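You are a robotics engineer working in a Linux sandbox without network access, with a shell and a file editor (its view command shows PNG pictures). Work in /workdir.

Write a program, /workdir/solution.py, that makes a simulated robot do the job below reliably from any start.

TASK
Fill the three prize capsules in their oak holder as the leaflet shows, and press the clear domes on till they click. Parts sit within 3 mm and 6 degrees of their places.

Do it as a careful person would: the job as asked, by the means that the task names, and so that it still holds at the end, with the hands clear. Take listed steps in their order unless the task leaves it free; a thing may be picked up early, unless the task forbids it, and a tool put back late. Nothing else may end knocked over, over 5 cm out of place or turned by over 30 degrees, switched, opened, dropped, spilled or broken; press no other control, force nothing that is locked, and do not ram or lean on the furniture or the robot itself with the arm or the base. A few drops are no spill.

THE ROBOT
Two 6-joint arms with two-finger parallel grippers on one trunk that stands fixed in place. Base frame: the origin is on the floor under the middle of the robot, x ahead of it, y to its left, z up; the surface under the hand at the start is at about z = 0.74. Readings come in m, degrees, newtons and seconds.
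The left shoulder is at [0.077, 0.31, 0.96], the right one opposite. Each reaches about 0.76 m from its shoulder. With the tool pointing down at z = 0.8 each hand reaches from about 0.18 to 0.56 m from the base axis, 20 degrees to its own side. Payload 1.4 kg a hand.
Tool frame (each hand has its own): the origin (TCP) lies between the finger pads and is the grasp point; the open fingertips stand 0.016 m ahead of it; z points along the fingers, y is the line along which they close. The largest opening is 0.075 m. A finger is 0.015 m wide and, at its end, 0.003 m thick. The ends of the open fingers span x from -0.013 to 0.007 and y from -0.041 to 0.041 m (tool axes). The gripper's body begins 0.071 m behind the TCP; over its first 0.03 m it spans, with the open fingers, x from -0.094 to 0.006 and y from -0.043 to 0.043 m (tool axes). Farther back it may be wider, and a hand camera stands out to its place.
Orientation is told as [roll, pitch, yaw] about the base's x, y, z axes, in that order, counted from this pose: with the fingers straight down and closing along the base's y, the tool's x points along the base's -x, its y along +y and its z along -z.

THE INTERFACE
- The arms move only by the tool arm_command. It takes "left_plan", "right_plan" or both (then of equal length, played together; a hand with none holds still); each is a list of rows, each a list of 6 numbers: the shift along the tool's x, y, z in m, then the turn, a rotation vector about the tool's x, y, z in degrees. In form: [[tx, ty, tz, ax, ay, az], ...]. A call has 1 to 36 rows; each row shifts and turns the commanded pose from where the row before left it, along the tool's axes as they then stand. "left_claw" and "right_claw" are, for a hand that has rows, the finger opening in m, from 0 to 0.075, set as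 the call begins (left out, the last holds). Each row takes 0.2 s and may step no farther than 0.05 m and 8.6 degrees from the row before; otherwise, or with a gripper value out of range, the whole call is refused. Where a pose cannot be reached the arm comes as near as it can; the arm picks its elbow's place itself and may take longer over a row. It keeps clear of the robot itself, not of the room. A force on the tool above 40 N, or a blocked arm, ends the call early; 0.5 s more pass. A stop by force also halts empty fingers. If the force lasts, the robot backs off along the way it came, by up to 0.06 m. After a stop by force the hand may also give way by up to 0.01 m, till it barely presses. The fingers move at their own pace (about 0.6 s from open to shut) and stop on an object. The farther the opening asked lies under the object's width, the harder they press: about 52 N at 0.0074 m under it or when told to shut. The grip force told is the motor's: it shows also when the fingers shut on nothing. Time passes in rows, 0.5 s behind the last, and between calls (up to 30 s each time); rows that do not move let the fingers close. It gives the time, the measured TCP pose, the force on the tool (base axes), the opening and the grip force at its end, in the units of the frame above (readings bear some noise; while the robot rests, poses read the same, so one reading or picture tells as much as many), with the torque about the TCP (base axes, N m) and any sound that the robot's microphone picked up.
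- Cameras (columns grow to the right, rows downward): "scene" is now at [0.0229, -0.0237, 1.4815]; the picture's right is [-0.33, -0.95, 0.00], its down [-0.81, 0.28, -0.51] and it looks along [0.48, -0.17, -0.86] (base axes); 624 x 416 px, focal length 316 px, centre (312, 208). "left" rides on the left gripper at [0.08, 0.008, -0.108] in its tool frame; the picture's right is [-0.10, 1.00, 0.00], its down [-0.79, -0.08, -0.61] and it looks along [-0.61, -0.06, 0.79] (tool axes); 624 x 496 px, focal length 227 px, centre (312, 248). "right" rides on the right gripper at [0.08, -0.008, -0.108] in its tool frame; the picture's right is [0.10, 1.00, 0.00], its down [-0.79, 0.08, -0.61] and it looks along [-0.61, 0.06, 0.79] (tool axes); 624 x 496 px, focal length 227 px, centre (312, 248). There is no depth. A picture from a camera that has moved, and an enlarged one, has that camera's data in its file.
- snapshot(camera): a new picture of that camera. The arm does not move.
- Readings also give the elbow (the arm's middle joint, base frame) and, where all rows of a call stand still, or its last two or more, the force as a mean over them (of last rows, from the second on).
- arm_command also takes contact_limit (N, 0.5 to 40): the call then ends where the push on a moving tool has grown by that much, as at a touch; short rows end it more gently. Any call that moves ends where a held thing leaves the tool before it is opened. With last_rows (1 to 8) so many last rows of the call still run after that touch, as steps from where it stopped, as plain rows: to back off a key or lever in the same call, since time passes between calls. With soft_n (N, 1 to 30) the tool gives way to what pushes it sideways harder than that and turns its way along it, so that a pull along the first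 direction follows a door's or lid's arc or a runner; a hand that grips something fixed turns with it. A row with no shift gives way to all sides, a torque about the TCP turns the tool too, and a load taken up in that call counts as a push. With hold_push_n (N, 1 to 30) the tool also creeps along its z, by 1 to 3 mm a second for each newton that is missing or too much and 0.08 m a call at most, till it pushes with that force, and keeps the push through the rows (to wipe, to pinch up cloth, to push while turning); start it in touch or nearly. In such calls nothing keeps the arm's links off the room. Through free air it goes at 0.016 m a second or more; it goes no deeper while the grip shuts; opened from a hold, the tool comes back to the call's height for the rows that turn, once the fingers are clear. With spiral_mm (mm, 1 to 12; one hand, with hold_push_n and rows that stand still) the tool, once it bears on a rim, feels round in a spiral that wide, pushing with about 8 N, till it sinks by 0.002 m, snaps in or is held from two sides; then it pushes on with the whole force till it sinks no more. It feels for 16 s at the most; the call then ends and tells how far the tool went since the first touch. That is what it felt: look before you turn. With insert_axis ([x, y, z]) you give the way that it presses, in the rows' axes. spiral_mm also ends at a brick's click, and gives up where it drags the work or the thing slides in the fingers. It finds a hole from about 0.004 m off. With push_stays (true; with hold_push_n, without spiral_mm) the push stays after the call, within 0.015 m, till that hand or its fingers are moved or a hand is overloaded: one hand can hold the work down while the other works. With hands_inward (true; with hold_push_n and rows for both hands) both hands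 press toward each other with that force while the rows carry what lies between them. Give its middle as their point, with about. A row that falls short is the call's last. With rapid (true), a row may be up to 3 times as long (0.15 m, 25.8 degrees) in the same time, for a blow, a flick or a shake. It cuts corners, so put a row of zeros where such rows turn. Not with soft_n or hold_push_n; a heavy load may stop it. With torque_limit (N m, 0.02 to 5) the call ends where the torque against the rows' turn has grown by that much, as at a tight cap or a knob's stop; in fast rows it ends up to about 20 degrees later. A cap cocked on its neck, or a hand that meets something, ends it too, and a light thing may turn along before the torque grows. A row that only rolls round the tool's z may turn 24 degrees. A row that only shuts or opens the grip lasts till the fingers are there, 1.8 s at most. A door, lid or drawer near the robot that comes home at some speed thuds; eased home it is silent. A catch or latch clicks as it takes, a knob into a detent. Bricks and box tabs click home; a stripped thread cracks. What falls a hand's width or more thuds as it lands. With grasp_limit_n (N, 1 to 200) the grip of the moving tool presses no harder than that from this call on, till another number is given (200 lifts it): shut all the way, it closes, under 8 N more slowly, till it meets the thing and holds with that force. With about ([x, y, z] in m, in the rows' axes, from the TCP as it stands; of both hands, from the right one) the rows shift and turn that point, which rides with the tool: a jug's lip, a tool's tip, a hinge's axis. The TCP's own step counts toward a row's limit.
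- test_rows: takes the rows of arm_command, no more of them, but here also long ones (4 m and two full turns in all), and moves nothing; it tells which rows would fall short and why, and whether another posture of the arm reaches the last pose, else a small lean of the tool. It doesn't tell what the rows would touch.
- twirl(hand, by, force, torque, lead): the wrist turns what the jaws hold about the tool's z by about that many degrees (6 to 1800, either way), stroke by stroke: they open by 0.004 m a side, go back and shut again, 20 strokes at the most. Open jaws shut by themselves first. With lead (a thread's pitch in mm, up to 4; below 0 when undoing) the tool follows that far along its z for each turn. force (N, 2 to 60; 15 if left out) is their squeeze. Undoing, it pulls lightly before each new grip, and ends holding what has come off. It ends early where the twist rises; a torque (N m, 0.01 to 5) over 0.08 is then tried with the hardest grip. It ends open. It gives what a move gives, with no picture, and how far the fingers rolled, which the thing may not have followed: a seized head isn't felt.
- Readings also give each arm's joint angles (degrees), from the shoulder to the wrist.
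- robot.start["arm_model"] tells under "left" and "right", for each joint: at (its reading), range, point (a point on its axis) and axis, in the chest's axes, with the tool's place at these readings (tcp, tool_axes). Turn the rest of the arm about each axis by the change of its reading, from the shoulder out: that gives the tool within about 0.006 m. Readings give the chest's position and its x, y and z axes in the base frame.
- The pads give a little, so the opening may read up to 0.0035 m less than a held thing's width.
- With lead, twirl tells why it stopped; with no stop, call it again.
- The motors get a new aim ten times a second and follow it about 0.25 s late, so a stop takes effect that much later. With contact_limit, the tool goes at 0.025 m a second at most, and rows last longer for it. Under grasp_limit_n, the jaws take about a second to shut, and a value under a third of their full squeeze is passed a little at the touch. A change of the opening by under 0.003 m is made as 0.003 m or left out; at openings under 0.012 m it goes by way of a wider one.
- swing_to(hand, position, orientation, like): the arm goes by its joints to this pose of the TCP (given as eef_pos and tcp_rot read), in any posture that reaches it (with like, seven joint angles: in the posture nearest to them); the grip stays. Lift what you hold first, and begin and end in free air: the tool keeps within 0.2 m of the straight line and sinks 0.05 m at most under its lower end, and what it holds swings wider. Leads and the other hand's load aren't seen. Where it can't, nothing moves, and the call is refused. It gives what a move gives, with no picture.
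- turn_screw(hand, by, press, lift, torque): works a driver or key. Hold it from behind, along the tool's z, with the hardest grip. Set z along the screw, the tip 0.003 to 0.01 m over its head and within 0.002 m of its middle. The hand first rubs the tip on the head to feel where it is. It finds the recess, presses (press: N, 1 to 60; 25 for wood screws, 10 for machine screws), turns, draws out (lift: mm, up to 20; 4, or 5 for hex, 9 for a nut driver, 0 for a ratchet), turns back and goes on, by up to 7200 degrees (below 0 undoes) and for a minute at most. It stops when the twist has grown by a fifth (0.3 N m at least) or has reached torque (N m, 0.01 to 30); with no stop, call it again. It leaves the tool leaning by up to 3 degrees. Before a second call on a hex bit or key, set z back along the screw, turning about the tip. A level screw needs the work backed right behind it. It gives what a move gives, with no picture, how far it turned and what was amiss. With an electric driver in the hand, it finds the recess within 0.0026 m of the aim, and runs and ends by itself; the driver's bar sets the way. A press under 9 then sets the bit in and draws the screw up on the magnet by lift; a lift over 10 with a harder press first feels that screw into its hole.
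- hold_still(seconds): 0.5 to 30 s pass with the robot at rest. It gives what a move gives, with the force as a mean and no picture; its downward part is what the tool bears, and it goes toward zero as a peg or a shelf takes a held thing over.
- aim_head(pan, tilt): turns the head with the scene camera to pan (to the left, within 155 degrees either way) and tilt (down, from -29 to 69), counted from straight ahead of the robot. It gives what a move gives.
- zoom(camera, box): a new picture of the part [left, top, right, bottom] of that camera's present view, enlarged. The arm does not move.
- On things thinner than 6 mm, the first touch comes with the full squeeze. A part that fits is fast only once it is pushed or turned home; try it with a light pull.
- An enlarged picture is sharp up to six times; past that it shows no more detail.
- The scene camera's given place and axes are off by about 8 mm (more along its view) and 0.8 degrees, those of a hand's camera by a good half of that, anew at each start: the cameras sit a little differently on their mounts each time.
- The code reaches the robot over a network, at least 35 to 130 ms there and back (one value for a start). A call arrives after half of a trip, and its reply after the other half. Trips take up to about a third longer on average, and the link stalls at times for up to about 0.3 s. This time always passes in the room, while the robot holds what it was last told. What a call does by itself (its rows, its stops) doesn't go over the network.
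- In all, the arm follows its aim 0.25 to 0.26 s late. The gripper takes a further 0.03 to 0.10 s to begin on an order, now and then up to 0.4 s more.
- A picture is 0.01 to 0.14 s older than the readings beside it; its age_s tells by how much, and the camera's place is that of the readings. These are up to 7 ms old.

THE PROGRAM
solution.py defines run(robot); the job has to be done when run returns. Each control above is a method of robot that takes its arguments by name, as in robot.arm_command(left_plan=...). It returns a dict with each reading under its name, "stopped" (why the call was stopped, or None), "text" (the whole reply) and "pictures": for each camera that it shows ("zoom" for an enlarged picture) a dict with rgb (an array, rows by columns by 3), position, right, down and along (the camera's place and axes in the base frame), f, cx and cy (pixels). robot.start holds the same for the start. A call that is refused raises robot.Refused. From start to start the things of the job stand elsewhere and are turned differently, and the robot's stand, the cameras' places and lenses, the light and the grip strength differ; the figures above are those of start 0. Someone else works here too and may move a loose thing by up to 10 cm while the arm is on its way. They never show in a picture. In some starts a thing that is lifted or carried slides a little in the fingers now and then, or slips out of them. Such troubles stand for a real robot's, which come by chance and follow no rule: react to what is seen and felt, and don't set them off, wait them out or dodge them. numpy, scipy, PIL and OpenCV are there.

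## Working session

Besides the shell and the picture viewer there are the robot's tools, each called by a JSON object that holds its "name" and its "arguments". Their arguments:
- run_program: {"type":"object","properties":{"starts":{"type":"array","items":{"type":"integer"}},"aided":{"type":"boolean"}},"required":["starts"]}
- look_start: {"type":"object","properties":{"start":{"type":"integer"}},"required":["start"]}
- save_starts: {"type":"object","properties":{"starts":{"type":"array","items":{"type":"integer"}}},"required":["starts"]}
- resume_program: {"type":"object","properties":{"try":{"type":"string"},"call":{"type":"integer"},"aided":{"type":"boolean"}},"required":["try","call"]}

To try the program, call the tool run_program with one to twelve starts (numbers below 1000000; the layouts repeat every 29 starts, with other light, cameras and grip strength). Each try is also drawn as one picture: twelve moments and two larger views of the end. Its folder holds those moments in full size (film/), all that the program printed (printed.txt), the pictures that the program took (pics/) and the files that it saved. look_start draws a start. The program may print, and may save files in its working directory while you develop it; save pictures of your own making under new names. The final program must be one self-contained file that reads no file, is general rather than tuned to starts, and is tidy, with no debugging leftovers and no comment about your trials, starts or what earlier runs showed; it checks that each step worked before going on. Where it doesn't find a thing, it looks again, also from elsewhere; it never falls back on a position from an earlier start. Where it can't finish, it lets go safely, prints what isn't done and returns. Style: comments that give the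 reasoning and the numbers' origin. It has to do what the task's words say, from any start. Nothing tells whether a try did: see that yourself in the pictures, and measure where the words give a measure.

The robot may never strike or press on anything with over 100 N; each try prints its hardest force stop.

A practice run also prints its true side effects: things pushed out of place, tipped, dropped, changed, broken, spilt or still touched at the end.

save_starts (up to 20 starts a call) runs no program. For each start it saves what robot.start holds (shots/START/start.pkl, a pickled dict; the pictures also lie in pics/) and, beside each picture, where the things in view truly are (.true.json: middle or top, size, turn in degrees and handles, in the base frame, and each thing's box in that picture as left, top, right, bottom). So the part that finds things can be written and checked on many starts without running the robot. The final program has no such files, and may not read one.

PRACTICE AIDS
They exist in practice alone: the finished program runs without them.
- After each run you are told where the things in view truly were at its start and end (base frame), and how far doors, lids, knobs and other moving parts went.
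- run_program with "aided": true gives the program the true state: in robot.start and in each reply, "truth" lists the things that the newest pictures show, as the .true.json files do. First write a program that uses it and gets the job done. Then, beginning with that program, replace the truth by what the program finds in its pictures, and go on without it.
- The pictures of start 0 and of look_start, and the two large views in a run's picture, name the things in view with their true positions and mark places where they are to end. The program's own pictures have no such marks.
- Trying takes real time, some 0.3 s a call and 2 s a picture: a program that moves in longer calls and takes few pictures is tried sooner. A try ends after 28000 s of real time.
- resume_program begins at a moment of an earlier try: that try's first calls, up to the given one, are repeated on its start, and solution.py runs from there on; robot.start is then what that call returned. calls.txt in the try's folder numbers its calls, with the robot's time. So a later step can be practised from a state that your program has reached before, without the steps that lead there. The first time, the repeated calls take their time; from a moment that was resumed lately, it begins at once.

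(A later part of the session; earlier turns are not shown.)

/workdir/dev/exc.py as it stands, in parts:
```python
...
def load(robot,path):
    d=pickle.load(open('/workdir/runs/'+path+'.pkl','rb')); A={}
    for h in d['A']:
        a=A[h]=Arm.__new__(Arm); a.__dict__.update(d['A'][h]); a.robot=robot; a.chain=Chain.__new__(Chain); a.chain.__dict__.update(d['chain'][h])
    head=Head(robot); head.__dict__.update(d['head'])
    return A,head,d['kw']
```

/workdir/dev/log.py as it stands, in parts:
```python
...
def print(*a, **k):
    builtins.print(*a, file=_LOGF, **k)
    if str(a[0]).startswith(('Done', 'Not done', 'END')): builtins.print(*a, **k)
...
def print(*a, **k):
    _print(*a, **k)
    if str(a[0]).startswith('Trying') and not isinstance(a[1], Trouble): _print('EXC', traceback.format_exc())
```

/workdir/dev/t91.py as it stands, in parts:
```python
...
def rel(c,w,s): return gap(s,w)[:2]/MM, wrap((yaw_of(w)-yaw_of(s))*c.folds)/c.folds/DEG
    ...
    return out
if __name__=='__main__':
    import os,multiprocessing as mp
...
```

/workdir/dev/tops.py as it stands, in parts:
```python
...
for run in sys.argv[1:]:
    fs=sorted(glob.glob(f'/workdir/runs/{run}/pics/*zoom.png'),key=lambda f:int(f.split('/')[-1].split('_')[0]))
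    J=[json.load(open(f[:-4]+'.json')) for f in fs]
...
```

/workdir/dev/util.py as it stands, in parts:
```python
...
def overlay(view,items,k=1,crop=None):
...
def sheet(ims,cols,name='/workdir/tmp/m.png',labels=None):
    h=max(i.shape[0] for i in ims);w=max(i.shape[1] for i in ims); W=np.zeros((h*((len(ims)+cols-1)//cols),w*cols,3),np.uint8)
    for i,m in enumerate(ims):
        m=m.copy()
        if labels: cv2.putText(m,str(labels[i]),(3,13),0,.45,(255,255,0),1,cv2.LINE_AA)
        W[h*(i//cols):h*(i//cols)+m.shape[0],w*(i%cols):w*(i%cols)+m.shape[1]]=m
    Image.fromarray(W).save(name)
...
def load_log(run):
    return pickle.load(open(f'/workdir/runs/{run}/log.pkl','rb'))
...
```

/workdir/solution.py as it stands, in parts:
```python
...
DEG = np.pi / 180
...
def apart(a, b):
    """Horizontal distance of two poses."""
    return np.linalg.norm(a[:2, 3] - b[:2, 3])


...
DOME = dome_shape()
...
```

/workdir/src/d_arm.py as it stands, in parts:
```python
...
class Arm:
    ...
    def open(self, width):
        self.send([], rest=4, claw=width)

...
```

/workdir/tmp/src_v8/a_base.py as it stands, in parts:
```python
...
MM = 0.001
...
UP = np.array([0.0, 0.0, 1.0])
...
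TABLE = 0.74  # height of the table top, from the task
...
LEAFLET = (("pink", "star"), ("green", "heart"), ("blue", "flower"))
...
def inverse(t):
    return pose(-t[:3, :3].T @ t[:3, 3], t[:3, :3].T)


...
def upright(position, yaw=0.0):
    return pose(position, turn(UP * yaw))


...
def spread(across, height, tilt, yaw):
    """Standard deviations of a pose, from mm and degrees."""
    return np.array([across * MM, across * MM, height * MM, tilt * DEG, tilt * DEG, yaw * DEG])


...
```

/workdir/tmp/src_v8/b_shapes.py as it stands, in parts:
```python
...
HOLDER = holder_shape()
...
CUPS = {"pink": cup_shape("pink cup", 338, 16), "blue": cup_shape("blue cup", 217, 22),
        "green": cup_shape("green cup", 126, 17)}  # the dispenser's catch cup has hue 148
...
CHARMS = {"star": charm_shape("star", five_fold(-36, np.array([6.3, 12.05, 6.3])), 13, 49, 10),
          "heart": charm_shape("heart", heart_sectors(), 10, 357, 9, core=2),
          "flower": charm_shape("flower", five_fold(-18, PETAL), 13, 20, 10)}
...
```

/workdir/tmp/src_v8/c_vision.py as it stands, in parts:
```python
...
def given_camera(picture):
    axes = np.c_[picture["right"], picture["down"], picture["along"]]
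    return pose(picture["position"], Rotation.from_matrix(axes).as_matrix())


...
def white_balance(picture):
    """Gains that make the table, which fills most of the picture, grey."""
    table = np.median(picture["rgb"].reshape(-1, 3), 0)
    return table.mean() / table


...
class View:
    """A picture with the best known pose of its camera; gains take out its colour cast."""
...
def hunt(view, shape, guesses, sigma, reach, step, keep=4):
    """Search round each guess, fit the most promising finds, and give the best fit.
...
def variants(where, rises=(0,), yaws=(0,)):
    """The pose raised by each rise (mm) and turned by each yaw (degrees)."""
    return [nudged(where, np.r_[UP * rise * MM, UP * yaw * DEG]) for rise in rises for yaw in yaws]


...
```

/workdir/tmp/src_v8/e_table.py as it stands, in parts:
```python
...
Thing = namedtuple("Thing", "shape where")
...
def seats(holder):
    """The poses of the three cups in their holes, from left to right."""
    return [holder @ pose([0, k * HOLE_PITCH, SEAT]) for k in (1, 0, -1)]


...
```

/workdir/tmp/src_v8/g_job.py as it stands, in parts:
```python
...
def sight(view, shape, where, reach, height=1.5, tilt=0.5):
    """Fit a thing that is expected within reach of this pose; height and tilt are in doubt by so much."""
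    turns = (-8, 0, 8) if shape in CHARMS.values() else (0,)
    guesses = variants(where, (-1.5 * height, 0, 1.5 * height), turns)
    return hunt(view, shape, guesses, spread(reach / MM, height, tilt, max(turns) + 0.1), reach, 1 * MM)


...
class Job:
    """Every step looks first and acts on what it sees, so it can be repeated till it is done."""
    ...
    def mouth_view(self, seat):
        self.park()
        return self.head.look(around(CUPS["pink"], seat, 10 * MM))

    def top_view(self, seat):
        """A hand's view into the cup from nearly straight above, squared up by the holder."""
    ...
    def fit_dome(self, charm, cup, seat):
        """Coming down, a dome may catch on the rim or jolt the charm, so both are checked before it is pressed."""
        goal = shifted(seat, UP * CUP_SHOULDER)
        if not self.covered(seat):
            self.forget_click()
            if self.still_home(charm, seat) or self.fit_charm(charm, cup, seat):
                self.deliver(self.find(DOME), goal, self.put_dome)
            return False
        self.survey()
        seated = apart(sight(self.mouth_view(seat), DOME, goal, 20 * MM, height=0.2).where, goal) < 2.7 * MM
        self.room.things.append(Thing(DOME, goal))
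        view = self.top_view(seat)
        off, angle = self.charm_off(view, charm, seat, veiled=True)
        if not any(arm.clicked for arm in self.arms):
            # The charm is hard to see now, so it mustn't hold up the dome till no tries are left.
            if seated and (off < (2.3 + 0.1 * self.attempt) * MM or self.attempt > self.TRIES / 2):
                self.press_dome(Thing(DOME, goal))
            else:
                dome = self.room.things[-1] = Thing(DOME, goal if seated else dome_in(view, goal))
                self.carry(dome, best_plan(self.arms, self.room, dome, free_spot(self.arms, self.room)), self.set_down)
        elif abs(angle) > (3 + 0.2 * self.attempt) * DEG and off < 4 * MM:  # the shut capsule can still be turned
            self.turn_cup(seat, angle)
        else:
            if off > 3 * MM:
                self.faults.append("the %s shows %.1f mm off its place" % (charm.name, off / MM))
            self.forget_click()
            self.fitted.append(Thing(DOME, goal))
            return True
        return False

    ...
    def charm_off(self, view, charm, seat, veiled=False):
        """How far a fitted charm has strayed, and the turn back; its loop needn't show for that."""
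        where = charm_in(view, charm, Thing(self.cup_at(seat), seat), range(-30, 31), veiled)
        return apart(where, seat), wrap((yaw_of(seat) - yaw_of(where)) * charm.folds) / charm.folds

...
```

```bash
cd /workdir && export OMP_NUM_THREADS=1 OPENBLAS_NUM_THREADS=1 && cat > dev/t92.py <<'E'
exec(open('/workdir/dev/t91.py').read().split("if __name__")[0])
def pic(run,n,k='zoom'):
    p=json.load(open(f'/workdir/runs/{run}/pics/{n:03d}_{k}.json')); p['rgb']=np.array(Image.open(f'/workdir/runs/{run}/pics/{n:03d}_{k}.png').convert('RGB')); return p
ims=[]
for run,hx,hy,cases in (('079_start160',.51,.02,((897,2),(1068,2),(1207,2),(1238,2))),('079_start163',.46,.02,((1171,0),(1199,0),(1244,1),(1278,1)))):
    holder=upright([hx,hy,TABLE]); ns=sorted(int(f.split('/')[-1].split('_')[0]) for f in glob.glob(f'/workdir/runs/{run}/pics/*zoom.png'))
    p=pic(run,7); hg=white_balance(p); f=hunt(View(p,given_camera(p)),HOLDER,variants(holder,(-16,-8,0,8,16),(-2,0,2)),spread(20,12,.8,3),30*MM,2*MM); hc=holder@inverse(f.where)@given_camera(p); print('head',f.support)
    for n,k in cases:
        seat=seats(holder)[k]; c=CHARMS[LEAFLET[k][1]]; cup=Thing(CUPS[LEAFLET[k][0]],seat); i=ns.index(n)
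        p0=pic(run,ns[i-1]); v=View(p0,given_camera(p0)); f=hunt(v,HOLDER,variants(holder,range(-16,17,8),range(-6,7,3)),spread(30,30,6,6),40*MM,4*MM,keep=10)
        cam=holder@inverse(f.where)@given_camera(p0); v=View(pic(run,n),cam,hg); r=probe(v,c,cup,range(-30,31),True)
        ph=pic(run,ns[i-2]); vh=View(ph,hc,hg); rh=probe(vh,c,cup,range(-30,31),True)
        print(run,n,c.name,'holder %.2f'%f.support,'hand con %.1f score %.2f'%r[:2],rel(c,r[2],seat),'| head con %.1f score %.2f'%rh[:2],rel(c,rh[2],seat))
        ims+=[overlay(v,[(c,r[2])],.5,(seat[:3,3]+UP*.014,200)),overlay(vh,[],1.5,(seat[:3,3]+UP*.014,200))]
sheet(ims,8)
E
time python3 dev/t92.py; cat > dev/t93.py <<'E'
import pickle,numpy as np
np.set_printoptions(precision=2,suppress=True,linewidth=200)
R=pickle.load(open('/workdir/tmp/veil.pkl','rb'))
T={136:[(2,-1,-1),(1,-1,0),(0,-1,-1)],145:[(0,-1,2),(1,0,1),(-1,2,-1)],146:[(0,0,-1),(1,0,1),(-1,0,-2)],147:[None,(-1,-1,-1),(0,2,1)],148:[(2,-1,2),(1,0,-2),(1,0,-2)],149:[(1,0,0),None,(-1,0,0)],150:[(2,-1,3),(1,1,1),(0,0,1)],151:[(0,-1,0),None,(-1,1,0)],152:[(1,0,0),(0,-1,0),(2,1,0)],153:[(2,-1,-3),(2,-1,1),(0,0,1)]}
last={(int(r[0][-3:]),r[2]):r for r in R if r[0][:3]=='078'}
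E=[]
for (s,n),r in last.items():
    t=T[s][['star','heart','flower'].index(n)]
    if t: t=np.array(t)-{'star':(1.15,0,0),'heart':(0,0,0),'flower':(0,.8,0)}[n]; E.append([*(np.array(r[5:8])-t),*(np.array(r[10:13])-t)])
E=np.array(E); print('hand xyyaw | head: mean',E.mean(0),'sd',E.std(0),'max',abs(E).max(0))
for r in R:
    if abs(r[12]-r[7])>2.5: print(r[:3],np.array(r[3:]))
E
python3 dev/t93.py
```

```text
head 1.0
079_start160 897 flower holder 0.77 hand con 13.3 score 0.09 (array([-2.7,  6. ]), np.float64(26.99999999999999)) | head con 99.0 score 0.66 (array([-1.95,  0.15]), np.float64(0.9999999999999988))
079_start160 1068 flower holder 0.75 hand con 13.0 score 0.11 (array([-2.7,  6. ]), np.float64(29.999999999999996)) | head con 98.5 score 0.66 (array([-2.1 , -0.15]), np.float64(-0.9999999999999988))
079_start160 1207 flower holder 0.40 hand con 109.6 score 0.34 (array([ 6., -6.]), np.float64(19.999999999999996)) | head con 99.0 score 0.65 (array([-2.1,  0. ]), np.float64(-1.9999999999999976))
079_start160 1238 flower holder 0.72 hand con 11.9 score 0.26 (array([-2.4,  6. ]), np.float64(22.999999999999993)) | head con 91.0 score 0.65 (array([-0.75,  0.6 ]), np.float64(-0.9999999999999988))
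head 1.0
079_start163 1171 star holder 0.59 hand con 4.2 score -0.36 (array([-2.25,  6.  ]), np.float64(-25.999999999999996)) | head con 22.5 score 0.75 (array([-0.9,  0.3]), np.float64(0.0))
079_start163 1199 star holder 0.52 hand con 3.9 score -0.08 (array([1.05, 6.  ]), np.float64(-18.0)) | head con 22.1 score 0.76 (array([-1.05,  0.3 ]), np.float64(0.9999999999999988))
079_start163 1244 heart holder 0.55 hand con 5.1 score 0.48 (array([0. , 1.5]), np.float64(-4.000000000000005)) | head con 47.4 score 0.73 (array([-0.45,  0.75]), np.float64(-0.9999999999999887))
079_start163 1278 heart holder 0.58 hand con 9.8 score -0.16 (array([-0.9, -6. ]), np.float64(-29.99999999999999)) | head con 46.1 score 0.73 (array([-0.45,  0.15]), np.float64(0.9999999999999887))
hand xyyaw | head: mean [ 0.1   0.14 -0.15 -0.27 -0.27  0.22] sd [0.39 0.42 0.93 0.34 0.37 0.92] max [1.05 1.2  3.   1.15 1.3  2.  ]
['068_start121', 149, 'heart'] [30.95  0.73 -0.3   0.3  -2.   43.79  0.72 -1.21 -0.59  1.  ]
['069_start126', 161, 'star'] [11.06  0.54 -1.8  -0.16  2.   17.48  0.69 -2.1  -0.31  6.  ]
['078_start145', 233, 'flower'] [22.45  0.75 -0.61  1.35 -2.   68.68  0.83 -1.2   0.74  1.  ]
['078_start147', 153, 'heart'] [31.84  0.7  -1.35 -0.9  -2.   37.05  0.69 -1.8  -1.36  1.  ]
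['078_start147', 157, 'heart'] [29.88  0.69 -0.75 -1.05 -2.   36.28  0.69 -1.35 -1.35  1.  ]
['078_start147', 171, 'flower'] [21.06  0.65 -1.05  0.3  -1.   57.32  0.75 -1.8  -0.31  2.  ]
['078_start149', 141, 'heart'] [33.4   0.73 -1.5   0.14 -2.   40.49  0.75 -1.8   0.29  1.  ]
['078_start150', 153, 'heart'] [25.79  0.68  1.36  1.49 -2.   35.07  0.69 -0.15  0.45  3.  ]
['078_start150', 157, 'heart'] [23.8   0.65  1.35  0.59 -2.   33.17  0.68 -0.15 -0.3   1.  ]
['078_start150', 175, 'flower'] [33.35  0.47  1.05 -0.9   3.   56.25  0.75 -0.15 -0.9   0.  ]
['078_start151', 149, 'heart'] [38.14  0.7  -1.65  0.13 -2.   47.84  0.74 -1.95 -0.17  1.  ]
['078_start151', 153, 'heart'] [39.66  0.7  -1.05 -0.46 -2.   46.44  0.74 -1.34 -0.76  1.  ]
real	0m16.506s
user	0m15.090s
sys	0m0.307s
```

View /workdir/tmp/m.png

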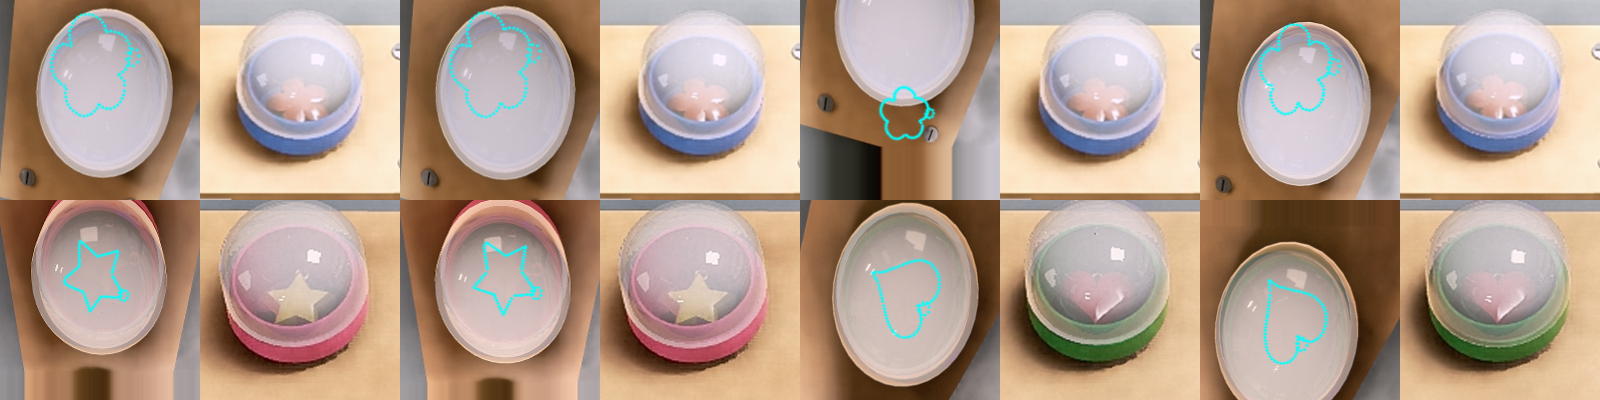

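```bash
cd /workdir && export OMP_NUM_THREADS=1 OPENBLAS_NUM_THREADS=1 && python3 - <<'E'
p='src/g_job.py'; s=open(p).read()
old='''        seated = apart(sight(self.mouth_view(seat), DOME, goal, 20 * MM, height=0.2).where, goal) < 2.7 * MM
        self.room.things.append(Thing(DOME, goal))
        view = self.top_view(seat)
        off, angle = self.charm_off(view, charm, seat, veiled=True)
'''
new='''        self.room.things.append(Thing(DOME, goal))
        view = self.mouth_view(seat)
        seated = apart(sight(view, DOME, goal, 20 * MM, height=0.2).where, goal) < 2.7 * MM
        off, angle = self.charm_off(view, charm, seat, veiled=True)
        if not seated or off > 2 * MM or abs(angle) > 3 * DEG:
            # In a shadow, such as the hand's own, nothing shows through a dome and the match lands
            # anywhere in the mouth; so of two views, the one that has the charm nearer is believed.
            view = self.top_view(seat)
            off, angle = min((off, angle), self.charm_off(view, charm, seat, veiled=True))
'''
assert old in s; s=s.replace(old,new); open(p,'w').write(s)
E
sed -n '/def fit_dome/,/def forget_click/p' src/g_job.py
cat > dev/t94.py <<'E'
exec(open('/workdir/dev/util.py').read())
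import types
# fit_dome's branches on logged views, with the moves stubbed
L=load_log('078_start150')
for i,e in enumerate(L):
    if not e['who'].endswith('fit_dome/sight'): continue
    h=next(x for x in L[i+1:i+4] if x['who']=='x/charm_in'); c=eval(h['shape']); cup=CUPS[[k for k,v in LEAFLET if v==c.name][0]]; seat=h['cup']
    def V(x): p=dict(x['pic']); p['rgb']=cv2.imdecode(p['rgb'],1); return View(p,x['camera'],x['gains'])
    for clicked in (False,True):
        j=Job.__new__(Job); did=[]; j.fitted=[Thing(cup,seat)]; j.faults=[]; j.attempt=1; j.arms=[types.SimpleNamespace(clicked=clicked)]
        j.survey=lambda:None; j.room=types.SimpleNamespace(things=[]); j.mouth_view=lambda s:V(e); j.top_view=lambda s:(did.append('top'),V(h))[1]
        j.press_dome=lambda d:did.append('press'); j.turn_cup=lambda s,a:did.append('turn %.0f'%(a/DEG))
        print(i,c.name,clicked,j.fit_dome(c,cup,seat),did,j.faults)
E
python3 dev/t94.py && dev/build.sh && cp solution.py tmp/final_v9.py && cp -r src tmp/src_v9 && awk 'length>120' solution.py | wc -l
```

```text
    def fit_dome(self, charm, cup, seat):
        """Coming down, a dome may catch on the rim or jolt the charm, so both are checked before it is pressed."""
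        goal = shifted(seat, UP * CUP_SHOULDER)
        if not self.covered(seat):
            self.forget_click()
            if self.still_home(charm, seat) or self.fit_charm(charm, cup, seat):
                self.deliver(self.find(DOME), goal, self.put_dome)
            return False
        self.survey()
        self.room.things.append(Thing(DOME, goal))
        view = self.mouth_view(seat)
        seated = apart(sight(view, DOME, goal, 20 * MM, height=0.2).where, goal) < 2.7 * MM
        off, angle = self.charm_off(view, charm, seat, veiled=True)
        if not seated or off > 2 * MM or abs(angle) > 3 * DEG:
            # In a shadow, such as the hand's own, nothing shows through a dome and the match lands
            # anywhere in the mouth; so of two views, the one that has the charm nearer is believed.
            view = self.top_view(seat)
            off, angle = min((off, angle), self.charm_off(view, charm, seat, veiled=True))
        if not any(arm.clicked for arm in self.arms):
            # The charm is hard to see now, so it mustn't hold up the dome till no tries are left.
            if seated and (off < (2.3 + 0.1 * self.attempt) * MM or self.attempt > self.TRIES / 2):
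                self.press_dome(Thing(DOME, goal))
            else:
                dome = self.room.things[-1] = Thing(DOME, goal if seated else dome_in(view, goal))
                self.carry(dome, best_plan(self.arms, self.room, dome, free_spot(self.arms, self.room)), self.set_down)
        elif abs(angle) > (3 + 0.2 * self.attempt) * DEG and off < 4 * MM:  # the shut capsule can still be turned
            self.turn_cup(seat, angle)
        else:
            if off > 3 * MM:
                self.faults.append("the %s shows %.1f mm off its place" % (charm.name, off / MM))
            self.forget_click()
            self.fitted.append(Thing(DOME, goal))
            return True
        return False

    def forget_click(self):
135 star False False ['top', 'press'] []
135 star True True ['top'] []
139 star False False ['top', 'press'] []
139 star True True ['top'] []
153 heart False False ['press'] []
153 heart True True [] []
157 heart False False ['press'] []
157 heart True True [] []
171 flower False False ['top', 'press'] []
171 flower True True ['top'] []
175 flower False False ['press'] []
175 flower True True [] []
0
```

{"name": "run_program", "arguments": {"starts": [160,163,164,165,166,167,168,169,170,171,172,173]}}

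```text
start 160: the program ran to its end; ended at 1764 s after 878 calls; force stops 0; side effects: none; picture: runs/080_start160/film.png
truly, at the start (base frame, m): capsule cup middle [0.576, 0.329, 0.754], turned -6.0 degrees; puffy star charm middle [0.589, -0.329, 0.746], turned -97.0 degrees; capsule cup middle [0.442, -0.022, 0.754], turned 67.0 degrees; puffy heart charm middle [0.63, 0.157, 0.746], turned 94.0 degrees; capsule cup middle [0.527, 0.241, 0.754], turned -115.0 degrees; puffy flower charm middle [0.622, 0.107, 0.746], turned 170.0 degrees; capsule dome middle [0.561, 0.162, 0.754], turned 164.0 degrees; capsule dome middle [0.603, -0.22, 0.754], turned 160.0 degrees; capsule dome middle [0.51, -0.132, 0.754], turned -20.0 degrees; dispenser tube middle [0.555, 0.395, 0.781], turned -90.0 degrees; gumball bead middle [0.475, 0.445, 0.764], turned -90.0 degrees
truly, at the end (base frame, m): capsule cup middle [0.511, 0.094, 0.765], turned -64.0 degrees; puffy star charm middle [0.513, 0.095, 0.76], turned -89.0 degrees; capsule cup middle [0.51, 0.021, 0.765], turned -173.0 degrees; puffy heart charm middle [0.51, 0.021, 0.76], turned -90.0 degrees; capsule cup middle [0.511, -0.055, 0.765], turned -63.0 degrees; puffy flower charm middle [0.511, -0.054, 0.76], turned -89.0 degrees; capsule dome middle [0.511, 0.094, 0.787], turned 138.0 degrees; capsule dome middle [0.51, 0.021, 0.787], turned -172.0 degrees; capsule dome middle [0.511, -0.055, 0.787], turned -72.0 degrees; gumball bead middle [0.475, 0.545, 0.764], turned -90.0 degrees; gumball bead middle [0.475, 0.495, 0.764], turned -90.0 degrees; gumball bead middle [0.475, 0.445, 0.764], turned -90.0 degrees; bead rest middle [0.475, 0.495, 0.747], turned -90.0 degrees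; dispenser tube middle [0.555, 0.395, 0.781], turned -90.0 degrees; catch cup middle [0.555, 0.545, 0.749], turned -90.0 degrees; dispenser lid middle [0.555, 0.47, 0.746], turned -90.0 degrees
Done: three capsules filled and clicked shut.

start 163: the program ran to its end; ended at 1252 s after 660 calls; force stops 0; side effects: none; picture: runs/080_start163/film.png
truly, at the start (base frame, m): capsule cup middle [0.594, 0.215, 0.754], turned 18.0 degrees; puffy star charm middle [0.35, -0.204, 0.746], turned 96.0 degrees; capsule cup middle [0.538, -0.132, 0.754], turned -162.0 degrees; puffy heart charm middle [0.515, -0.063, 0.746], turned -146.0 degrees; capsule cup middle [0.497, 0.167, 0.754], turned 11.0 degrees; puffy flower charm middle [0.605, 0.05, 0.746], turned 122.0 degrees; capsule dome middle [0.543, 0.076, 0.754], turned 97.0 degrees; capsule dome middle [0.386, -0.01, 0.754], turned 148.0 degrees; capsule dome middle [0.454, -0.222, 0.754], turned 142.0 degrees; puffy butterfly charm middle [0.551, -0.01, 0.746], turned -78.0 degrees; dispenser tube middle [0.505, 0.395, 0.781], turned -90.0 degrees; gumball bead middle [0.425, 0.445, 0.764], turned -90.0 degrees; gumball bead middle [0.425, 0.495, 0.764], turned -90.0 degrees; bead rest middle [0.425, 0.495, 0.747], turned -90.0 degrees
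truly, at the end (base frame, m): capsule cup middle [0.459, 0.095, 0.765], turned 48.0 degrees; puffy star charm middle [0.46, 0.096, 0.76], turned -93.0 degrees; capsule cup middle [0.46, 0.02, 0.765], turned -143.0 degrees; puffy heart charm middle [0.46, 0.02, 0.76], turned -90.0 degrees; capsule cup middle [0.46, -0.055, 0.765], turned 43.0 degrees; puffy flower charm middle [0.459, -0.052, 0.76], turned -90.0 degrees; capsule dome middle [0.46, -0.055, 0.787], turned 78.0 degrees; capsule dome middle [0.459, 0.095, 0.787], turned 155.0 degrees; capsule dome middle [0.46, 0.02, 0.787], turned 171.0 degrees; gumball bead middle [0.425, 0.495, 0.764], turned -90.0 degrees; gumball bead middle [0.425, 0.545, 0.764], turned -90.0 degrees; gumball bead middle [0.425, 0.445, 0.764], turned -90.0 degrees; bead rest middle [0.425, 0.495, 0.747], turned -90.0 degrees; dispenser tube middle [0.505, 0.395, 0.781], turned -90.0 degrees; dispenser lid middle [0.505, 0.47, 0.746], turned -90.0 degrees; catch cup middle [0.505, 0.545, 0.749], turned -90.0 degrees
Done: three capsules filled and clicked shut.

start 164: the program ran to its end; ended at 1664 s after 849 calls; force stops 1, the hardest at 40 N; side effects: none; picture: runs/080_start164/film.png
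truly, at the start (base frame, m): capsule cup middle [0.549, 0.165, 0.754], turned 165.0 degrees; puffy star charm middle [0.371, -0.087, 0.746], turned -75.0 degrees; capsule cup middle [0.323, 0.068, 0.754], turned 99.0 degrees; puffy heart charm middle [0.513, 0.101, 0.746], turned 107.0 degrees; capsule cup middle [0.528, -0.076, 0.754], turned 120.0 degrees; puffy flower charm middle [0.587, 0.069, 0.746], turned 91.0 degrees; capsule dome middle [0.296, -0.083, 0.754], turned 141.0 degrees; capsule dome middle [0.586, -0.269, 0.754], turned 178.0 degrees; capsule dome middle [0.56, -0.184, 0.754], turned 63.0 degrees; puffy butterfly charm middle [0.551, -0.01, 0.746], turned -78.0 degrees; dispenser tube middle [0.505, 0.395, 0.781], turned -90.0 degrees; gumball bead middle [0.425, 0.445, 0.764], turned -90.0 degrees
truly, at the end (base frame, m): capsule cup middle [0.46, 0.095, 0.765], turned 156.0 degrees; puffy star charm middle [0.46, 0.095, 0.76], turned -91.0 degrees; capsule cup middle [0.46, 0.02, 0.765], turned 36.0 degrees; puffy heart charm middle [0.459, 0.02, 0.76], turned -90.0 degrees; capsule cup middle [0.461, -0.055, 0.765], turned 52.0 degrees; puffy flower charm middle [0.46, -0.054, 0.76], turned -90.0 degrees; capsule dome middle [0.46, 0.095, 0.787], turned 171.0 degrees; capsule dome middle [0.46, 0.02, 0.787], turned -147.0 degrees; capsule dome middle [0.461, -0.055, 0.787], turned 83.0 degrees; gumball bead middle [0.425, 0.545, 0.764], turned -90.0 degrees; gumball bead middle [0.425, 0.495, 0.764], turned -90.0 degrees; gumball bead middle [0.425, 0.445, 0.764], turned -90.0 degrees; bead rest middle [0.425, 0.495, 0.747], turned -90.0 degrees; catch cup middle [0.505, 0.545, 0.749], turned -90.0 degrees; dispenser tube middle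 [0.505, 0.395, 0.781], turned -90.0 degrees; dispenser lid middle [0.505, 0.47, 0.746], turned -90.0 degrees
Trying again: the right arm was stopped: stopped in row 4 (right hand): the force on the tool passed its limit at 40 N (the readings are from after the stop); the commanded pose is now the measured one
Done: three capsules filled and clicked shut.

start 165: the program ran to its end; ended at 1418 s after 791 calls; force stops 0; side effects: none; picture: runs/080_start165/film.png
truly, at the start (base frame, m): capsule cup middle [0.471, 0.274, 0.754], turned 102.0 degrees; puffy star charm middle [0.56, 0.185, 0.746], turned -26.0 degrees; capsule cup middle [0.391, 0.23, 0.754], turned -76.0 degrees; puffy heart charm middle [0.512, 0.331, 0.746], turned -80.0 degrees; capsule cup middle [0.371, 0.064, 0.754], turned -58.0 degrees; puffy flower charm middle [0.62, 0.348, 0.746], turned -141.0 degrees; capsule dome middle [0.546, -0.019, 0.754], turned -56.0 degrees; capsule dome middle [0.55, -0.14, 0.754], turned 110.0 degrees; capsule dome middle [0.627, 0.199, 0.754], turned -61.0 degrees; puffy butterfly charm middle [0.551, 0.09, 0.746], turned -78.0 degrees; dispenser tube middle [0.505, 0.495, 0.781], turned -90.0 degrees; gumball bead middle [0.425, 0.545, 0.764], turned -90.0 degrees; gumball bead middle [0.425, 0.595, 0.764], turned -90.0 degrees; bead rest middle [0.425, 0.595, 0.747], turned -90.0 degrees
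truly, at the end (base frame, m): capsule cup middle [0.461, 0.194, 0.765], turned 148.0 degrees; puffy star charm middle [0.462, 0.194, 0.76], turned -91.0 degrees; capsule cup middle [0.46, 0.119, 0.765], turned -92.0 degrees; puffy heart charm middle [0.46, 0.118, 0.76], turned -88.0 degrees; capsule cup middle [0.46, 0.045, 0.765], turned -51.0 degrees; puffy flower charm middle [0.46, 0.045, 0.76], turned -89.0 degrees; capsule dome middle [0.46, 0.119, 0.787], turned -39.0 degrees; capsule dome middle [0.46, 0.045, 0.787], turned 134.0 degrees; capsule dome middle [0.461, 0.194, 0.787], turned -77.0 degrees; gumball bead middle [0.425, 0.545, 0.764], turned -90.0 degrees; gumball bead middle [0.425, 0.595, 0.764], turned -90.0 degrees; bead rest middle [0.425, 0.595, 0.747], turned -90.0 degrees; gumball bead middle [0.425, 0.645, 0.764], turned -90.0 degrees; dispenser tube middle [0.505, 0.495, 0.781], turned -90.0 degrees; dispenser lid middle [0.505, 0.57, 0.746], turned -90.0 degrees; catch cup middle [0.505, 0.645, 0.749], turned -90.0 degrees
Done: three capsules filled and clicked shut.

start 166: the program ran to its end; ended at 1662 s after 875 calls; force stops 0; side effects: none; picture: runs/080_start166/film.png
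truly, at the start (base frame, m): capsule cup middle [0.545, 0.053, 0.754], turned -8.0 degrees; capsule cup middle [0.532, 0.146, 0.754], turned -133.0 degrees; puffy heart charm middle [0.603, 0.009, 0.746], turned 55.0 degrees; capsule cup middle [0.336, -0.026, 0.754], turned 122.0 degrees; puffy flower charm middle [0.574, 0.322, 0.746], turned 140.0 degrees; capsule dome middle [0.565, -0.102, 0.754], turned -1.0 degrees; capsule dome middle [0.316, -0.115, 0.754], turned -135.0 degrees; capsule dome middle [0.487, -0.155, 0.754], turned -107.0 degrees; gumball bead middle [0.425, 0.445, 0.764], turned -90.0 degrees; gumball bead middle [0.425, 0.495, 0.764], turned -90.0 degrees; gumball bead middle [0.425, 0.545, 0.764], turned -90.0 degrees; bead rest middle [0.425, 0.495, 0.747], turned -90.0 degrees; dispenser tube middle [0.505, 0.395, 0.781], turned -90.0 degrees; dispenser lid middle [0.505, 0.47, 0.746], turned -90.0 degrees; catch cup middle [0.505, 0.545, 0.749], turned -90.0 degrees; puffy butterfly charm middle [0.551, -0.01, 0.746], turned -78.0 degrees
truly, at the end (base frame, m): capsule cup middle [0.459, 0.095, 0.765], turned -41.0 degrees; puffy star charm middle [0.46, 0.094, 0.76], turned -90.0 degrees; capsule cup middle [0.459, 0.02, 0.765], turned 141.0 degrees; puffy heart charm middle [0.458, 0.021, 0.76], turned -90.0 degrees; capsule cup middle [0.46, -0.055, 0.765], turned -134.0 degrees; puffy flower charm middle [0.459, -0.054, 0.76], turned -89.0 degrees; capsule dome middle [0.46, -0.055, 0.787], turned 10.0 degrees; capsule dome middle [0.459, 0.095, 0.787], turned -105.0 degrees; capsule dome middle [0.459, 0.02, 0.787], turned -86.0 degrees; gumball bead middle [0.425, 0.495, 0.764], turned -90.0 degrees; gumball bead middle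 [0.425, 0.545, 0.764], turned -90.0 degrees; gumball bead middle [0.425, 0.445, 0.764], turned -90.0 degrees; bead rest middle [0.425, 0.495, 0.747], turned -90.0 degrees; dispenser tube middle [0.505, 0.395, 0.781], turned -90.0 degrees; dispenser lid middle [0.505, 0.47, 0.746], turned -90.0 degrees; catch cup middle [0.505, 0.545, 0.749], turned -90.0 degrees
Done: three capsules filled and clicked shut.

start 167: the program ran to its end; ended at 1149 s after 469 calls; force stops 0; side effects: none; picture: runs/080_start167/film.png
truly, at the start (base frame, m): capsule cup middle [0.616, -0.007, 0.754], turned 144.0 degrees; puffy star charm middle [0.378, -0.113, 0.746], turned 82.0 degrees; capsule cup middle [0.585, 0.315, 0.754], turned 63.0 degrees; puffy heart charm middle [0.41, 0.068, 0.746], turned -58.0 degrees; capsule cup middle [0.448, 0.223, 0.754], turned 9.0 degrees; puffy flower charm middle [0.521, 0.111, 0.746], turned 1.0 degrees; capsule dome middle [0.547, -0.324, 0.754], turned -46.0 degrees; capsule dome middle [0.482, -0.158, 0.754], turned -6.0 degrees; capsule dome middle [0.606, -0.173, 0.754], turned -25.0 degrees; gumball bead middle [0.425, 0.495, 0.764], turned -90.0 degrees; gumball bead middle [0.425, 0.445, 0.764], turned -90.0 degrees; gumball bead middle [0.425, 0.545, 0.764], turned -90.0 degrees; bead rest middle [0.425, 0.495, 0.747], turned -90.0 degrees; dispenser tube middle [0.505, 0.395, 0.781], turned -90.0 degrees; dispenser lid middle [0.505, 0.47, 0.746], turned -90.0 degrees; catch cup middle [0.505, 0.545, 0.749], turned -90.0 degrees
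truly, at the end (base frame, m): capsule cup middle [0.197, 0.425, 0.761], turned 125.0 degrees; capsule cup middle [0.46, 0.02, 0.765], turned 27.0 degrees; puffy heart charm middle [0.41, 0.068, 0.746], turned -58.0 degrees; capsule cup middle [0.46, -0.056, 0.765], turned -21.0 degrees; puffy flower charm middle [0.521, 0.111, 0.746], turned 1.0 degrees; capsule dome middle [0.547, -0.324, 0.754], turned -46.0 degrees; capsule dome middle [0.482, -0.158, 0.754], turned -6.0 degrees; capsule dome middle [0.606, -0.173, 0.754], turned -25.0 degrees; gumball bead middle [0.425, 0.545, 0.764], turned -90.0 degrees; gumball bead middle [0.425, 0.495, 0.764], turned -90.0 degrees; gumball bead middle [0.425, 0.445, 0.764], turned -90.0 degrees; bead rest middle [0.425, 0.495, 0.747], turned -90.0 degrees; dispenser tube middle [0.505, 0.395, 0.781], turned -90.0 degrees; catch cup middle [0.505, 0.545, 0.749], turned -90.0 degrees; dispenser lid middle [0.505, 0.47, 0.746], turned -90.0 degrees
Trying again: no pink cup shows
Trying again: no pink cup shows
Trying again: no pink cup shows
Trying again: no pink cup shows
Trying again: no pink cup shows
Trying again: no pink cup shows
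Trying again: no pink cup shows
Trying again: no pink cup shows
Trying again: no pink cup shows
Trying again: no pink cup shows
Trying again: no pink cup shows
Trying again: no pink cup shows
Trying again: no pink cup shows
Trying again: no pink cup shows
Not done: the star in the pink cup, and what comes after it.

start 168: the program ran to its end; ended at 1525 s after 787 calls; force stops 0; side effects: none; picture: runs/080_start168/film.png
truly, at the start (base frame, m): capsule cup middle [0.546, 0.274, 0.754], turned -63.0 degrees; puffy star charm middle [0.655, -0.207, 0.746], turned 99.0 degrees; capsule cup middle [0.395, 0.252, 0.754], turned -146.0 degrees; puffy heart charm middle [0.61, 0.1, 0.746], turned -13.0 degrees; capsule cup middle [0.393, 0.047, 0.754], turned 153.0 degrees; puffy flower charm middle [0.565, 0.132, 0.746], turned -7.0 degrees; capsule dome middle [0.668, -0.006, 0.754], turned 129.0 degrees; capsule dome middle [0.469, -0.087, 0.754], turned 94.0 degrees; capsule dome middle [0.565, -0.134, 0.754], turned -173.0 degrees; dispenser tube middle [0.555, 0.445, 0.781], turned -90.0 degrees; gumball bead middle [0.475, 0.495, 0.764], turned -90.0 degrees; gumball bead middle [0.475, 0.545, 0.764], turned -90.0 degrees; puffy butterfly charm middle [0.601, 0.04, 0.746], turned -78.0 degrees; bead rest middle [0.475, 0.545, 0.747], turned -90.0 degrees
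truly, at the end (base frame, m): capsule cup middle [0.509, 0.144, 0.765], turned -61.0 degrees; puffy star charm middle [0.51, 0.145, 0.76], turned -87.0 degrees; capsule cup middle [0.511, 0.07, 0.765], turned 167.0 degrees; puffy heart charm middle [0.51, 0.07, 0.76], turned -92.0 degrees; capsule cup middle [0.511, -0.005, 0.765], turned 122.0 degrees; puffy flower charm middle [0.511, -0.003, 0.76], turned -92.0 degrees; capsule dome middle [0.511, -0.005, 0.787], turned 124.0 degrees; capsule dome middle [0.509, 0.144, 0.787], turned 144.0 degrees; capsule dome middle [0.511, 0.07, 0.787], turned -160.0 degrees; gumball bead middle [0.475, 0.545, 0.764], turned -90.0 degrees; gumball bead middle [0.475, 0.495, 0.764], turned -90.0 degrees; gumball bead middle [0.475, 0.595, 0.764], turned -90.0 degrees; bead rest middle [0.475, 0.545, 0.747], turned -90.0 degrees; dispenser tube middle [0.555, 0.445, 0.781], turned -90.0 degrees; dispenser lid middle [0.555, 0.52, 0.746], turned -90.0 degrees; catch cup middle [0.555, 0.595, 0.749], turned -90.0 degrees
Trying again: the left arm was stopped: stopped in row 6 (left hand): the held thing left the tool; the commanded pose is now the measured one
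Trying again: the green cup isn't where the head saw it
Done: three capsules filled and clicked shut.

start 169: the program ran to its end; ended at 1181 s after 637 calls; force stops 0; side effects: none; picture: runs/080_start169/film.png
truly, at the start (base frame, m): capsule cup middle [0.505, 0.352, 0.754], turned 139.0 degrees; puffy star charm middle [0.607, 0.18, 0.746], turned -168.0 degrees; capsule cup middle [0.387, 0.04, 0.754], turned 42.0 degrees; puffy heart charm middle [0.527, 0.033, 0.746], turned -132.0 degrees; capsule cup middle [0.316, 0.143, 0.754], turned -69.0 degrees; puffy flower charm middle [0.602, 0.223, 0.746], turned -179.0 degrees; capsule dome middle [0.421, -0.193, 0.754], turned -164.0 degrees; capsule dome middle [0.315, 0.008, 0.754], turned 176.0 degrees; capsule dome middle [0.501, -0.207, 0.754], turned -29.0 degrees; puffy butterfly charm middle [0.551, 0.09, 0.746], turned -78.0 degrees; dispenser tube middle [0.505, 0.495, 0.781], turned -90.0 degrees
truly, at the end (base frame, m): capsule cup middle [0.46, 0.194, 0.765], turned 135.0 degrees; puffy star charm middle [0.46, 0.194, 0.76], turned -90.0 degrees; capsule cup middle [0.461, 0.12, 0.765], turned 55.0 degrees; puffy heart charm middle [0.461, 0.12, 0.76], turned -90.0 degrees; capsule cup middle [0.46, 0.044, 0.765], turned -60.0 degrees; puffy flower charm middle [0.46, 0.046, 0.76], turned -92.0 degrees; capsule dome middle [0.46, 0.044, 0.787], turned -142.0 degrees; capsule dome middle [0.46, 0.194, 0.787], turned -149.0 degrees; capsule dome middle [0.461, 0.12, 0.787], turned 1.0 degrees; gumball bead middle [0.425, 0.545, 0.764], turned -90.0 degrees; gumball bead middle [0.425, 0.595, 0.764], turned -90.0 degrees; bead rest middle [0.425, 0.595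, 0.747], turned -90.0 degrees; gumball bead middle [0.425, 0.645, 0.764], turned -90.0 degrees; dispenser tube middle [0.505, 0.495, 0.781], turned -90.0 degrees; dispenser lid middle [0.505, 0.57, 0.746], turned -90.0 degrees; catch cup middle [0.505, 0.645, 0.749], turned -90.0 degrees
Done: three capsules filled and clicked shut.

start 170: the program ran to its end; ended at 1089 s after 573 calls; force stops 0; side effects: none; picture: runs/080_start170/film.png
truly, at the start (base frame, m): capsule cup middle [0.362, 0.215, 0.754], turned -111.0 degrees; puffy star charm middle [0.382, -0.144, 0.746], turned 42.0 degrees; capsule cup middle [0.573, 0.048, 0.754], turned 78.0 degrees; puffy heart charm middle [0.336, 0.073, 0.746], turned -67.0 degrees; capsule cup middle [0.576, -0.022, 0.754], turned -71.0 degrees; puffy flower charm middle [0.6, -0.15, 0.746], turned -90.0 degrees; capsule dome middle [0.593, -0.384, 0.754], turned 56.0 degrees; capsule dome middle [0.355, -0.343, 0.754], turned 156.0 degrees; capsule dome middle [0.575, -0.299, 0.754], turned -154.0 degrees; puffy butterfly charm middle [0.551, -0.11, 0.746], turned -78.0 degrees; dispenser tube middle [0.505, 0.295, 0.781], turned -90.0 degrees; gumball bead middle [0.425, 0.345, 0.764], turned -90.0 degrees; gumball bead middle [0.425, 0.395, 0.764], turned -90.0 degrees; bead rest middle [0.425, 0.395, 0.747], turned -90.0 degrees; dispenser lid middle [0.505, 0.37, 0.746], turned -90.0 degrees; gumball bead middle [0.425, 0.445, 0.764], turned -90.0 degrees
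truly, at the end (base frame, m): capsule cup middle [0.459, -0.005, 0.765], turned -152.0 degrees; puffy star charm middle [0.461, -0.006, 0.76], turned -88.0 degrees; capsule cup middle [0.46, -0.079, 0.765], turned 59.0 degrees; puffy heart charm middle [0.46, -0.079, 0.76], turned -92.0 degrees; capsule cup middle [0.46, -0.155, 0.765], turned -81.0 degrees; puffy flower charm middle [0.461, -0.153, 0.76], turned -91.0 degrees; capsule dome middle [0.46, -0.079, 0.787], turned 80.0 degrees; capsule dome middle [0.46, -0.155, 0.787], turned -176.0 degrees; capsule dome middle [0.459, -0.005, 0.787], turned -121.0 degrees; gumball bead middle [0.425, 0.445, 0.764], turned -90.0 degrees; gumball bead middle [0.425, 0.395, 0.764], turned -90.0 degrees; bead rest middle [0.425, 0.395, 0.747], turned -90.0 degrees; gumball bead middle [0.425, 0.345, 0.764], turned -90.0 degrees; catch cup middle [0.505, 0.445, 0.749], turned -90.0 degrees; dispenser lid middle [0.505, 0.37, 0.746], turned -90.0 degrees; dispenser tube middle [0.505, 0.295, 0.781], turned -90.0 degrees
Done: three capsules filled and clicked shut.

start 171: the program ran to its end; ended at 1457 s after 759 calls; force stops 0; side effects: none; picture: runs/080_start171/film.png
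truly, at the start (base frame, m): capsule cup middle [0.57, 0.242, 0.754], turned 72.0 degrees; puffy star charm middle [0.652, 0.075, 0.746], turned 63.0 degrees; capsule cup middle [0.37, 0.153, 0.754], turned -79.0 degrees; puffy heart charm middle [0.621, -0.225, 0.746], turned -75.0 degrees; capsule cup middle [0.422, 0.26, 0.754], turned 54.0 degrees; puffy flower charm middle [0.551, 0.16, 0.746], turned 122.0 degrees; capsule dome middle [0.462, -0.143, 0.754], turned -119.0 degrees; capsule dome middle [0.399, -0.334, 0.754], turned 51.0 degrees; capsule dome middle [0.586, -0.073, 0.754], turned -180.0 degrees; gumball bead middle [0.475, 0.445, 0.764], turned -90.0 degrees; dispenser tube middle [0.555, 0.395, 0.781], turned -90.0 degrees; gumball bead middle [0.475, 0.495, 0.764], turned -90.0 degrees; bead rest middle [0.475, 0.495, 0.747], turned -90.0 degrees; dispenser lid middle [0.555, 0.47, 0.746], turned -90.0 degrees; gumball bead middle [0.475, 0.545, 0.764], turned -90.0 degrees
truly, at the end (base frame, m): capsule cup middle [0.511, 0.094, 0.765], turned -25.0 degrees; puffy star charm middle [0.511, 0.093, 0.76], turned -92.0 degrees; capsule cup middle [0.51, 0.019, 0.765], turned -79.0 degrees; puffy heart charm middle [0.511, 0.02, 0.76], turned -88.0 degrees; capsule cup middle [0.511, -0.054, 0.765], turned 123.0 degrees; puffy flower charm middle [0.51, -0.053, 0.76], turned -92.0 degrees; capsule dome middle [0.51, 0.019, 0.787], turned -111.0 degrees; capsule dome middle [0.511, -0.054, 0.787], turned 81.0 degrees; capsule dome middle [0.511, 0.094, 0.787], turned -156.0 degrees; gumball bead middle [0.475, 0.545, 0.764], turned -90.0 degrees; gumball bead middle [0.475, 0.495, 0.764], turned -90.0 degrees; gumball bead middle [0.475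, 0.445, 0.764], turned -90.0 degrees; bead rest middle [0.475, 0.495, 0.747], turned -90.0 degrees; dispenser tube middle [0.555, 0.395, 0.781], turned -90.0 degrees; catch cup middle [0.555, 0.545, 0.749], turned -90.0 degrees; dispenser lid middle [0.555, 0.47, 0.746], turned -90.0 degrees
Done: three capsules filled and clicked shut.

start 172: the program ran to its end; ended at 1273 s after 696 calls; force stops 0; side effects: none; picture: runs/080_start172/film.png
truly, at the start (base frame, m): capsule cup middle [0.335, 0.21, 0.754], turned -143.0 degrees; puffy star charm middle [0.576, -0.055, 0.746], turned 34.0 degrees; capsule cup middle [0.427, 0.149, 0.754], turned 23.0 degrees; puffy heart charm middle [0.594, 0.01, 0.746], turned 149.0 degrees; capsule cup middle [0.629, -0.115, 0.754], turned -97.0 degrees; puffy flower charm middle [0.517, 0.023, 0.746], turned -105.0 degrees; capsule dome middle [0.532, -0.257, 0.754], turned -168.0 degrees; capsule dome middle [0.366, -0.13, 0.754], turned -125.0 degrees; capsule dome middle [0.388, -0.216, 0.754], turned 82.0 degrees; gumball bead middle [0.425, 0.445, 0.764], turned -90.0 degrees; gumball bead middle [0.425, 0.395, 0.764], turned -90.0 degrees; gumball bead middle [0.425, 0.345, 0.764], turned -90.0 degrees; bead rest middle [0.425, 0.395, 0.747], turned -90.0 degrees; catch cup middle [0.505, 0.445, 0.749], turned -90.0 degrees; dispenser lid middle [0.505, 0.37, 0.746], turned -90.0 degrees; dispenser tube middle [0.505, 0.295, 0.781], turned -90.0 degrees
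truly, at the end (base frame, m): capsule cup middle [0.46, -0.005, 0.765], turned 129.0 degrees; puffy star charm middle [0.462, -0.004, 0.76], turned -90.0 degrees; capsule cup middle [0.46, -0.081, 0.765], turned 57.0 degrees; puffy heart charm middle [0.459, -0.081, 0.76], turned -91.0 degrees; capsule cup middle [0.459, -0.155, 0.765], turned -87.0 degrees; puffy flower charm middle [0.459, -0.154, 0.76], turned -91.0 degrees; capsule dome middle [0.46, -0.005, 0.787], turned -133.0 degrees; capsule dome middle [0.46, -0.081, 0.787], turned -128.0 degrees; capsule dome middle [0.459, -0.155, 0.787], turned 86.0 degrees; gumball bead middle [0.425, 0.445, 0.764], turned -90.0 degrees; gumball bead middle [0.425, 0.395, 0.764], turned -90.0 degrees; bead rest middle [0.425, 0.395, 0.747], turned -90.0 degrees; gumball bead middle [0.425, 0.345, 0.764], turned -90.0 degrees; catch cup middle [0.505, 0.445, 0.749], turned -90.0 degrees; dispenser lid middle [0.505, 0.37, 0.746], turned -90.0 degrees; dispenser tube middle [0.505, 0.295, 0.781], turned -90.0 degrees
Trying again: the dome isn't where the head saw it
Done: three capsules filled and clicked shut.

start 173: the program ran to its end; ended at 1458 s after 789 calls; force stops 0; side effects: none; picture: runs/080_start173/film.png
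truly, at the start (base frame, m): capsule cup middle [0.359, 0.246, 0.754], turned -19.0 degrees; puffy star charm middle [0.42, 0.209, 0.746], turned 81.0 degrees; capsule cup middle [0.374, 0.128, 0.754], turned 146.0 degrees; puffy heart charm middle [0.459, 0.266, 0.746], turned 122.0 degrees; capsule cup middle [0.566, 0.399, 0.754], turned 96.0 degrees; puffy flower charm middle [0.506, 0.355, 0.746], turned 84.0 degrees; capsule dome middle [0.416, -0.145, 0.754], turned -15.0 degrees; capsule dome middle [0.548, 0.112, 0.754], turned 30.0 degrees; capsule dome middle [0.514, -0.116, 0.754], turned -111.0 degrees; dispenser tube middle [0.505, 0.445, 0.781], turned -90.0 degrees; puffy butterfly charm middle [0.551, 0.04, 0.746], turned -78.0 degrees; gumball bead middle [0.425, 0.495, 0.764], turned -90.0 degrees; gumball bead middle [0.425, 0.545, 0.764], turned -90.0 degrees; bead rest middle [0.425, 0.545, 0.747], turned -90.0 degrees; dispenser lid middle [0.505, 0.52, 0.746], turned -90.0 degrees; gumball bead middle [0.425, 0.595, 0.764], turned -90.0 degrees
truly, at the end (base frame, m): capsule cup middle [0.459, 0.145, 0.765], turned 46.0 degrees; puffy star charm middle [0.461, 0.145, 0.76], turned -90.0 degrees; capsule cup middle [0.461, 0.07, 0.765], turned 103.0 degrees; puffy heart charm middle [0.461, 0.069, 0.76], turned -90.0 degrees; capsule cup middle [0.46, -0.004, 0.765], turned 58.0 degrees; puffy flower charm middle [0.46, -0.004, 0.76], turned -90.0 degrees; capsule dome middle [0.46, -0.004, 0.787], turned -2.0 degrees; capsule dome middle [0.459, 0.145, 0.787], turned 27.0 degrees; capsule dome middle [0.461, 0.07, 0.787], turned -91.0 degrees; gumball bead middle [0.425, 0.495, 0.764], turned -90.0 degrees; gumball bead middle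 [0.425, 0.545, 0.764], turned -90.0 degrees; gumball bead middle [0.425, 0.595, 0.764], turned -90.0 degrees; bead rest middle [0.425, 0.545, 0.747], turned -90.0 degrees; dispenser tube middle [0.505, 0.445, 0.781], turned -90.0 degrees; dispenser lid middle [0.505, 0.52, 0.746], turned -90.0 degrees; catch cup middle [0.505, 0.595, 0.749], turned -90.0 degrees
Done: three capsules filled and clicked shut.
```

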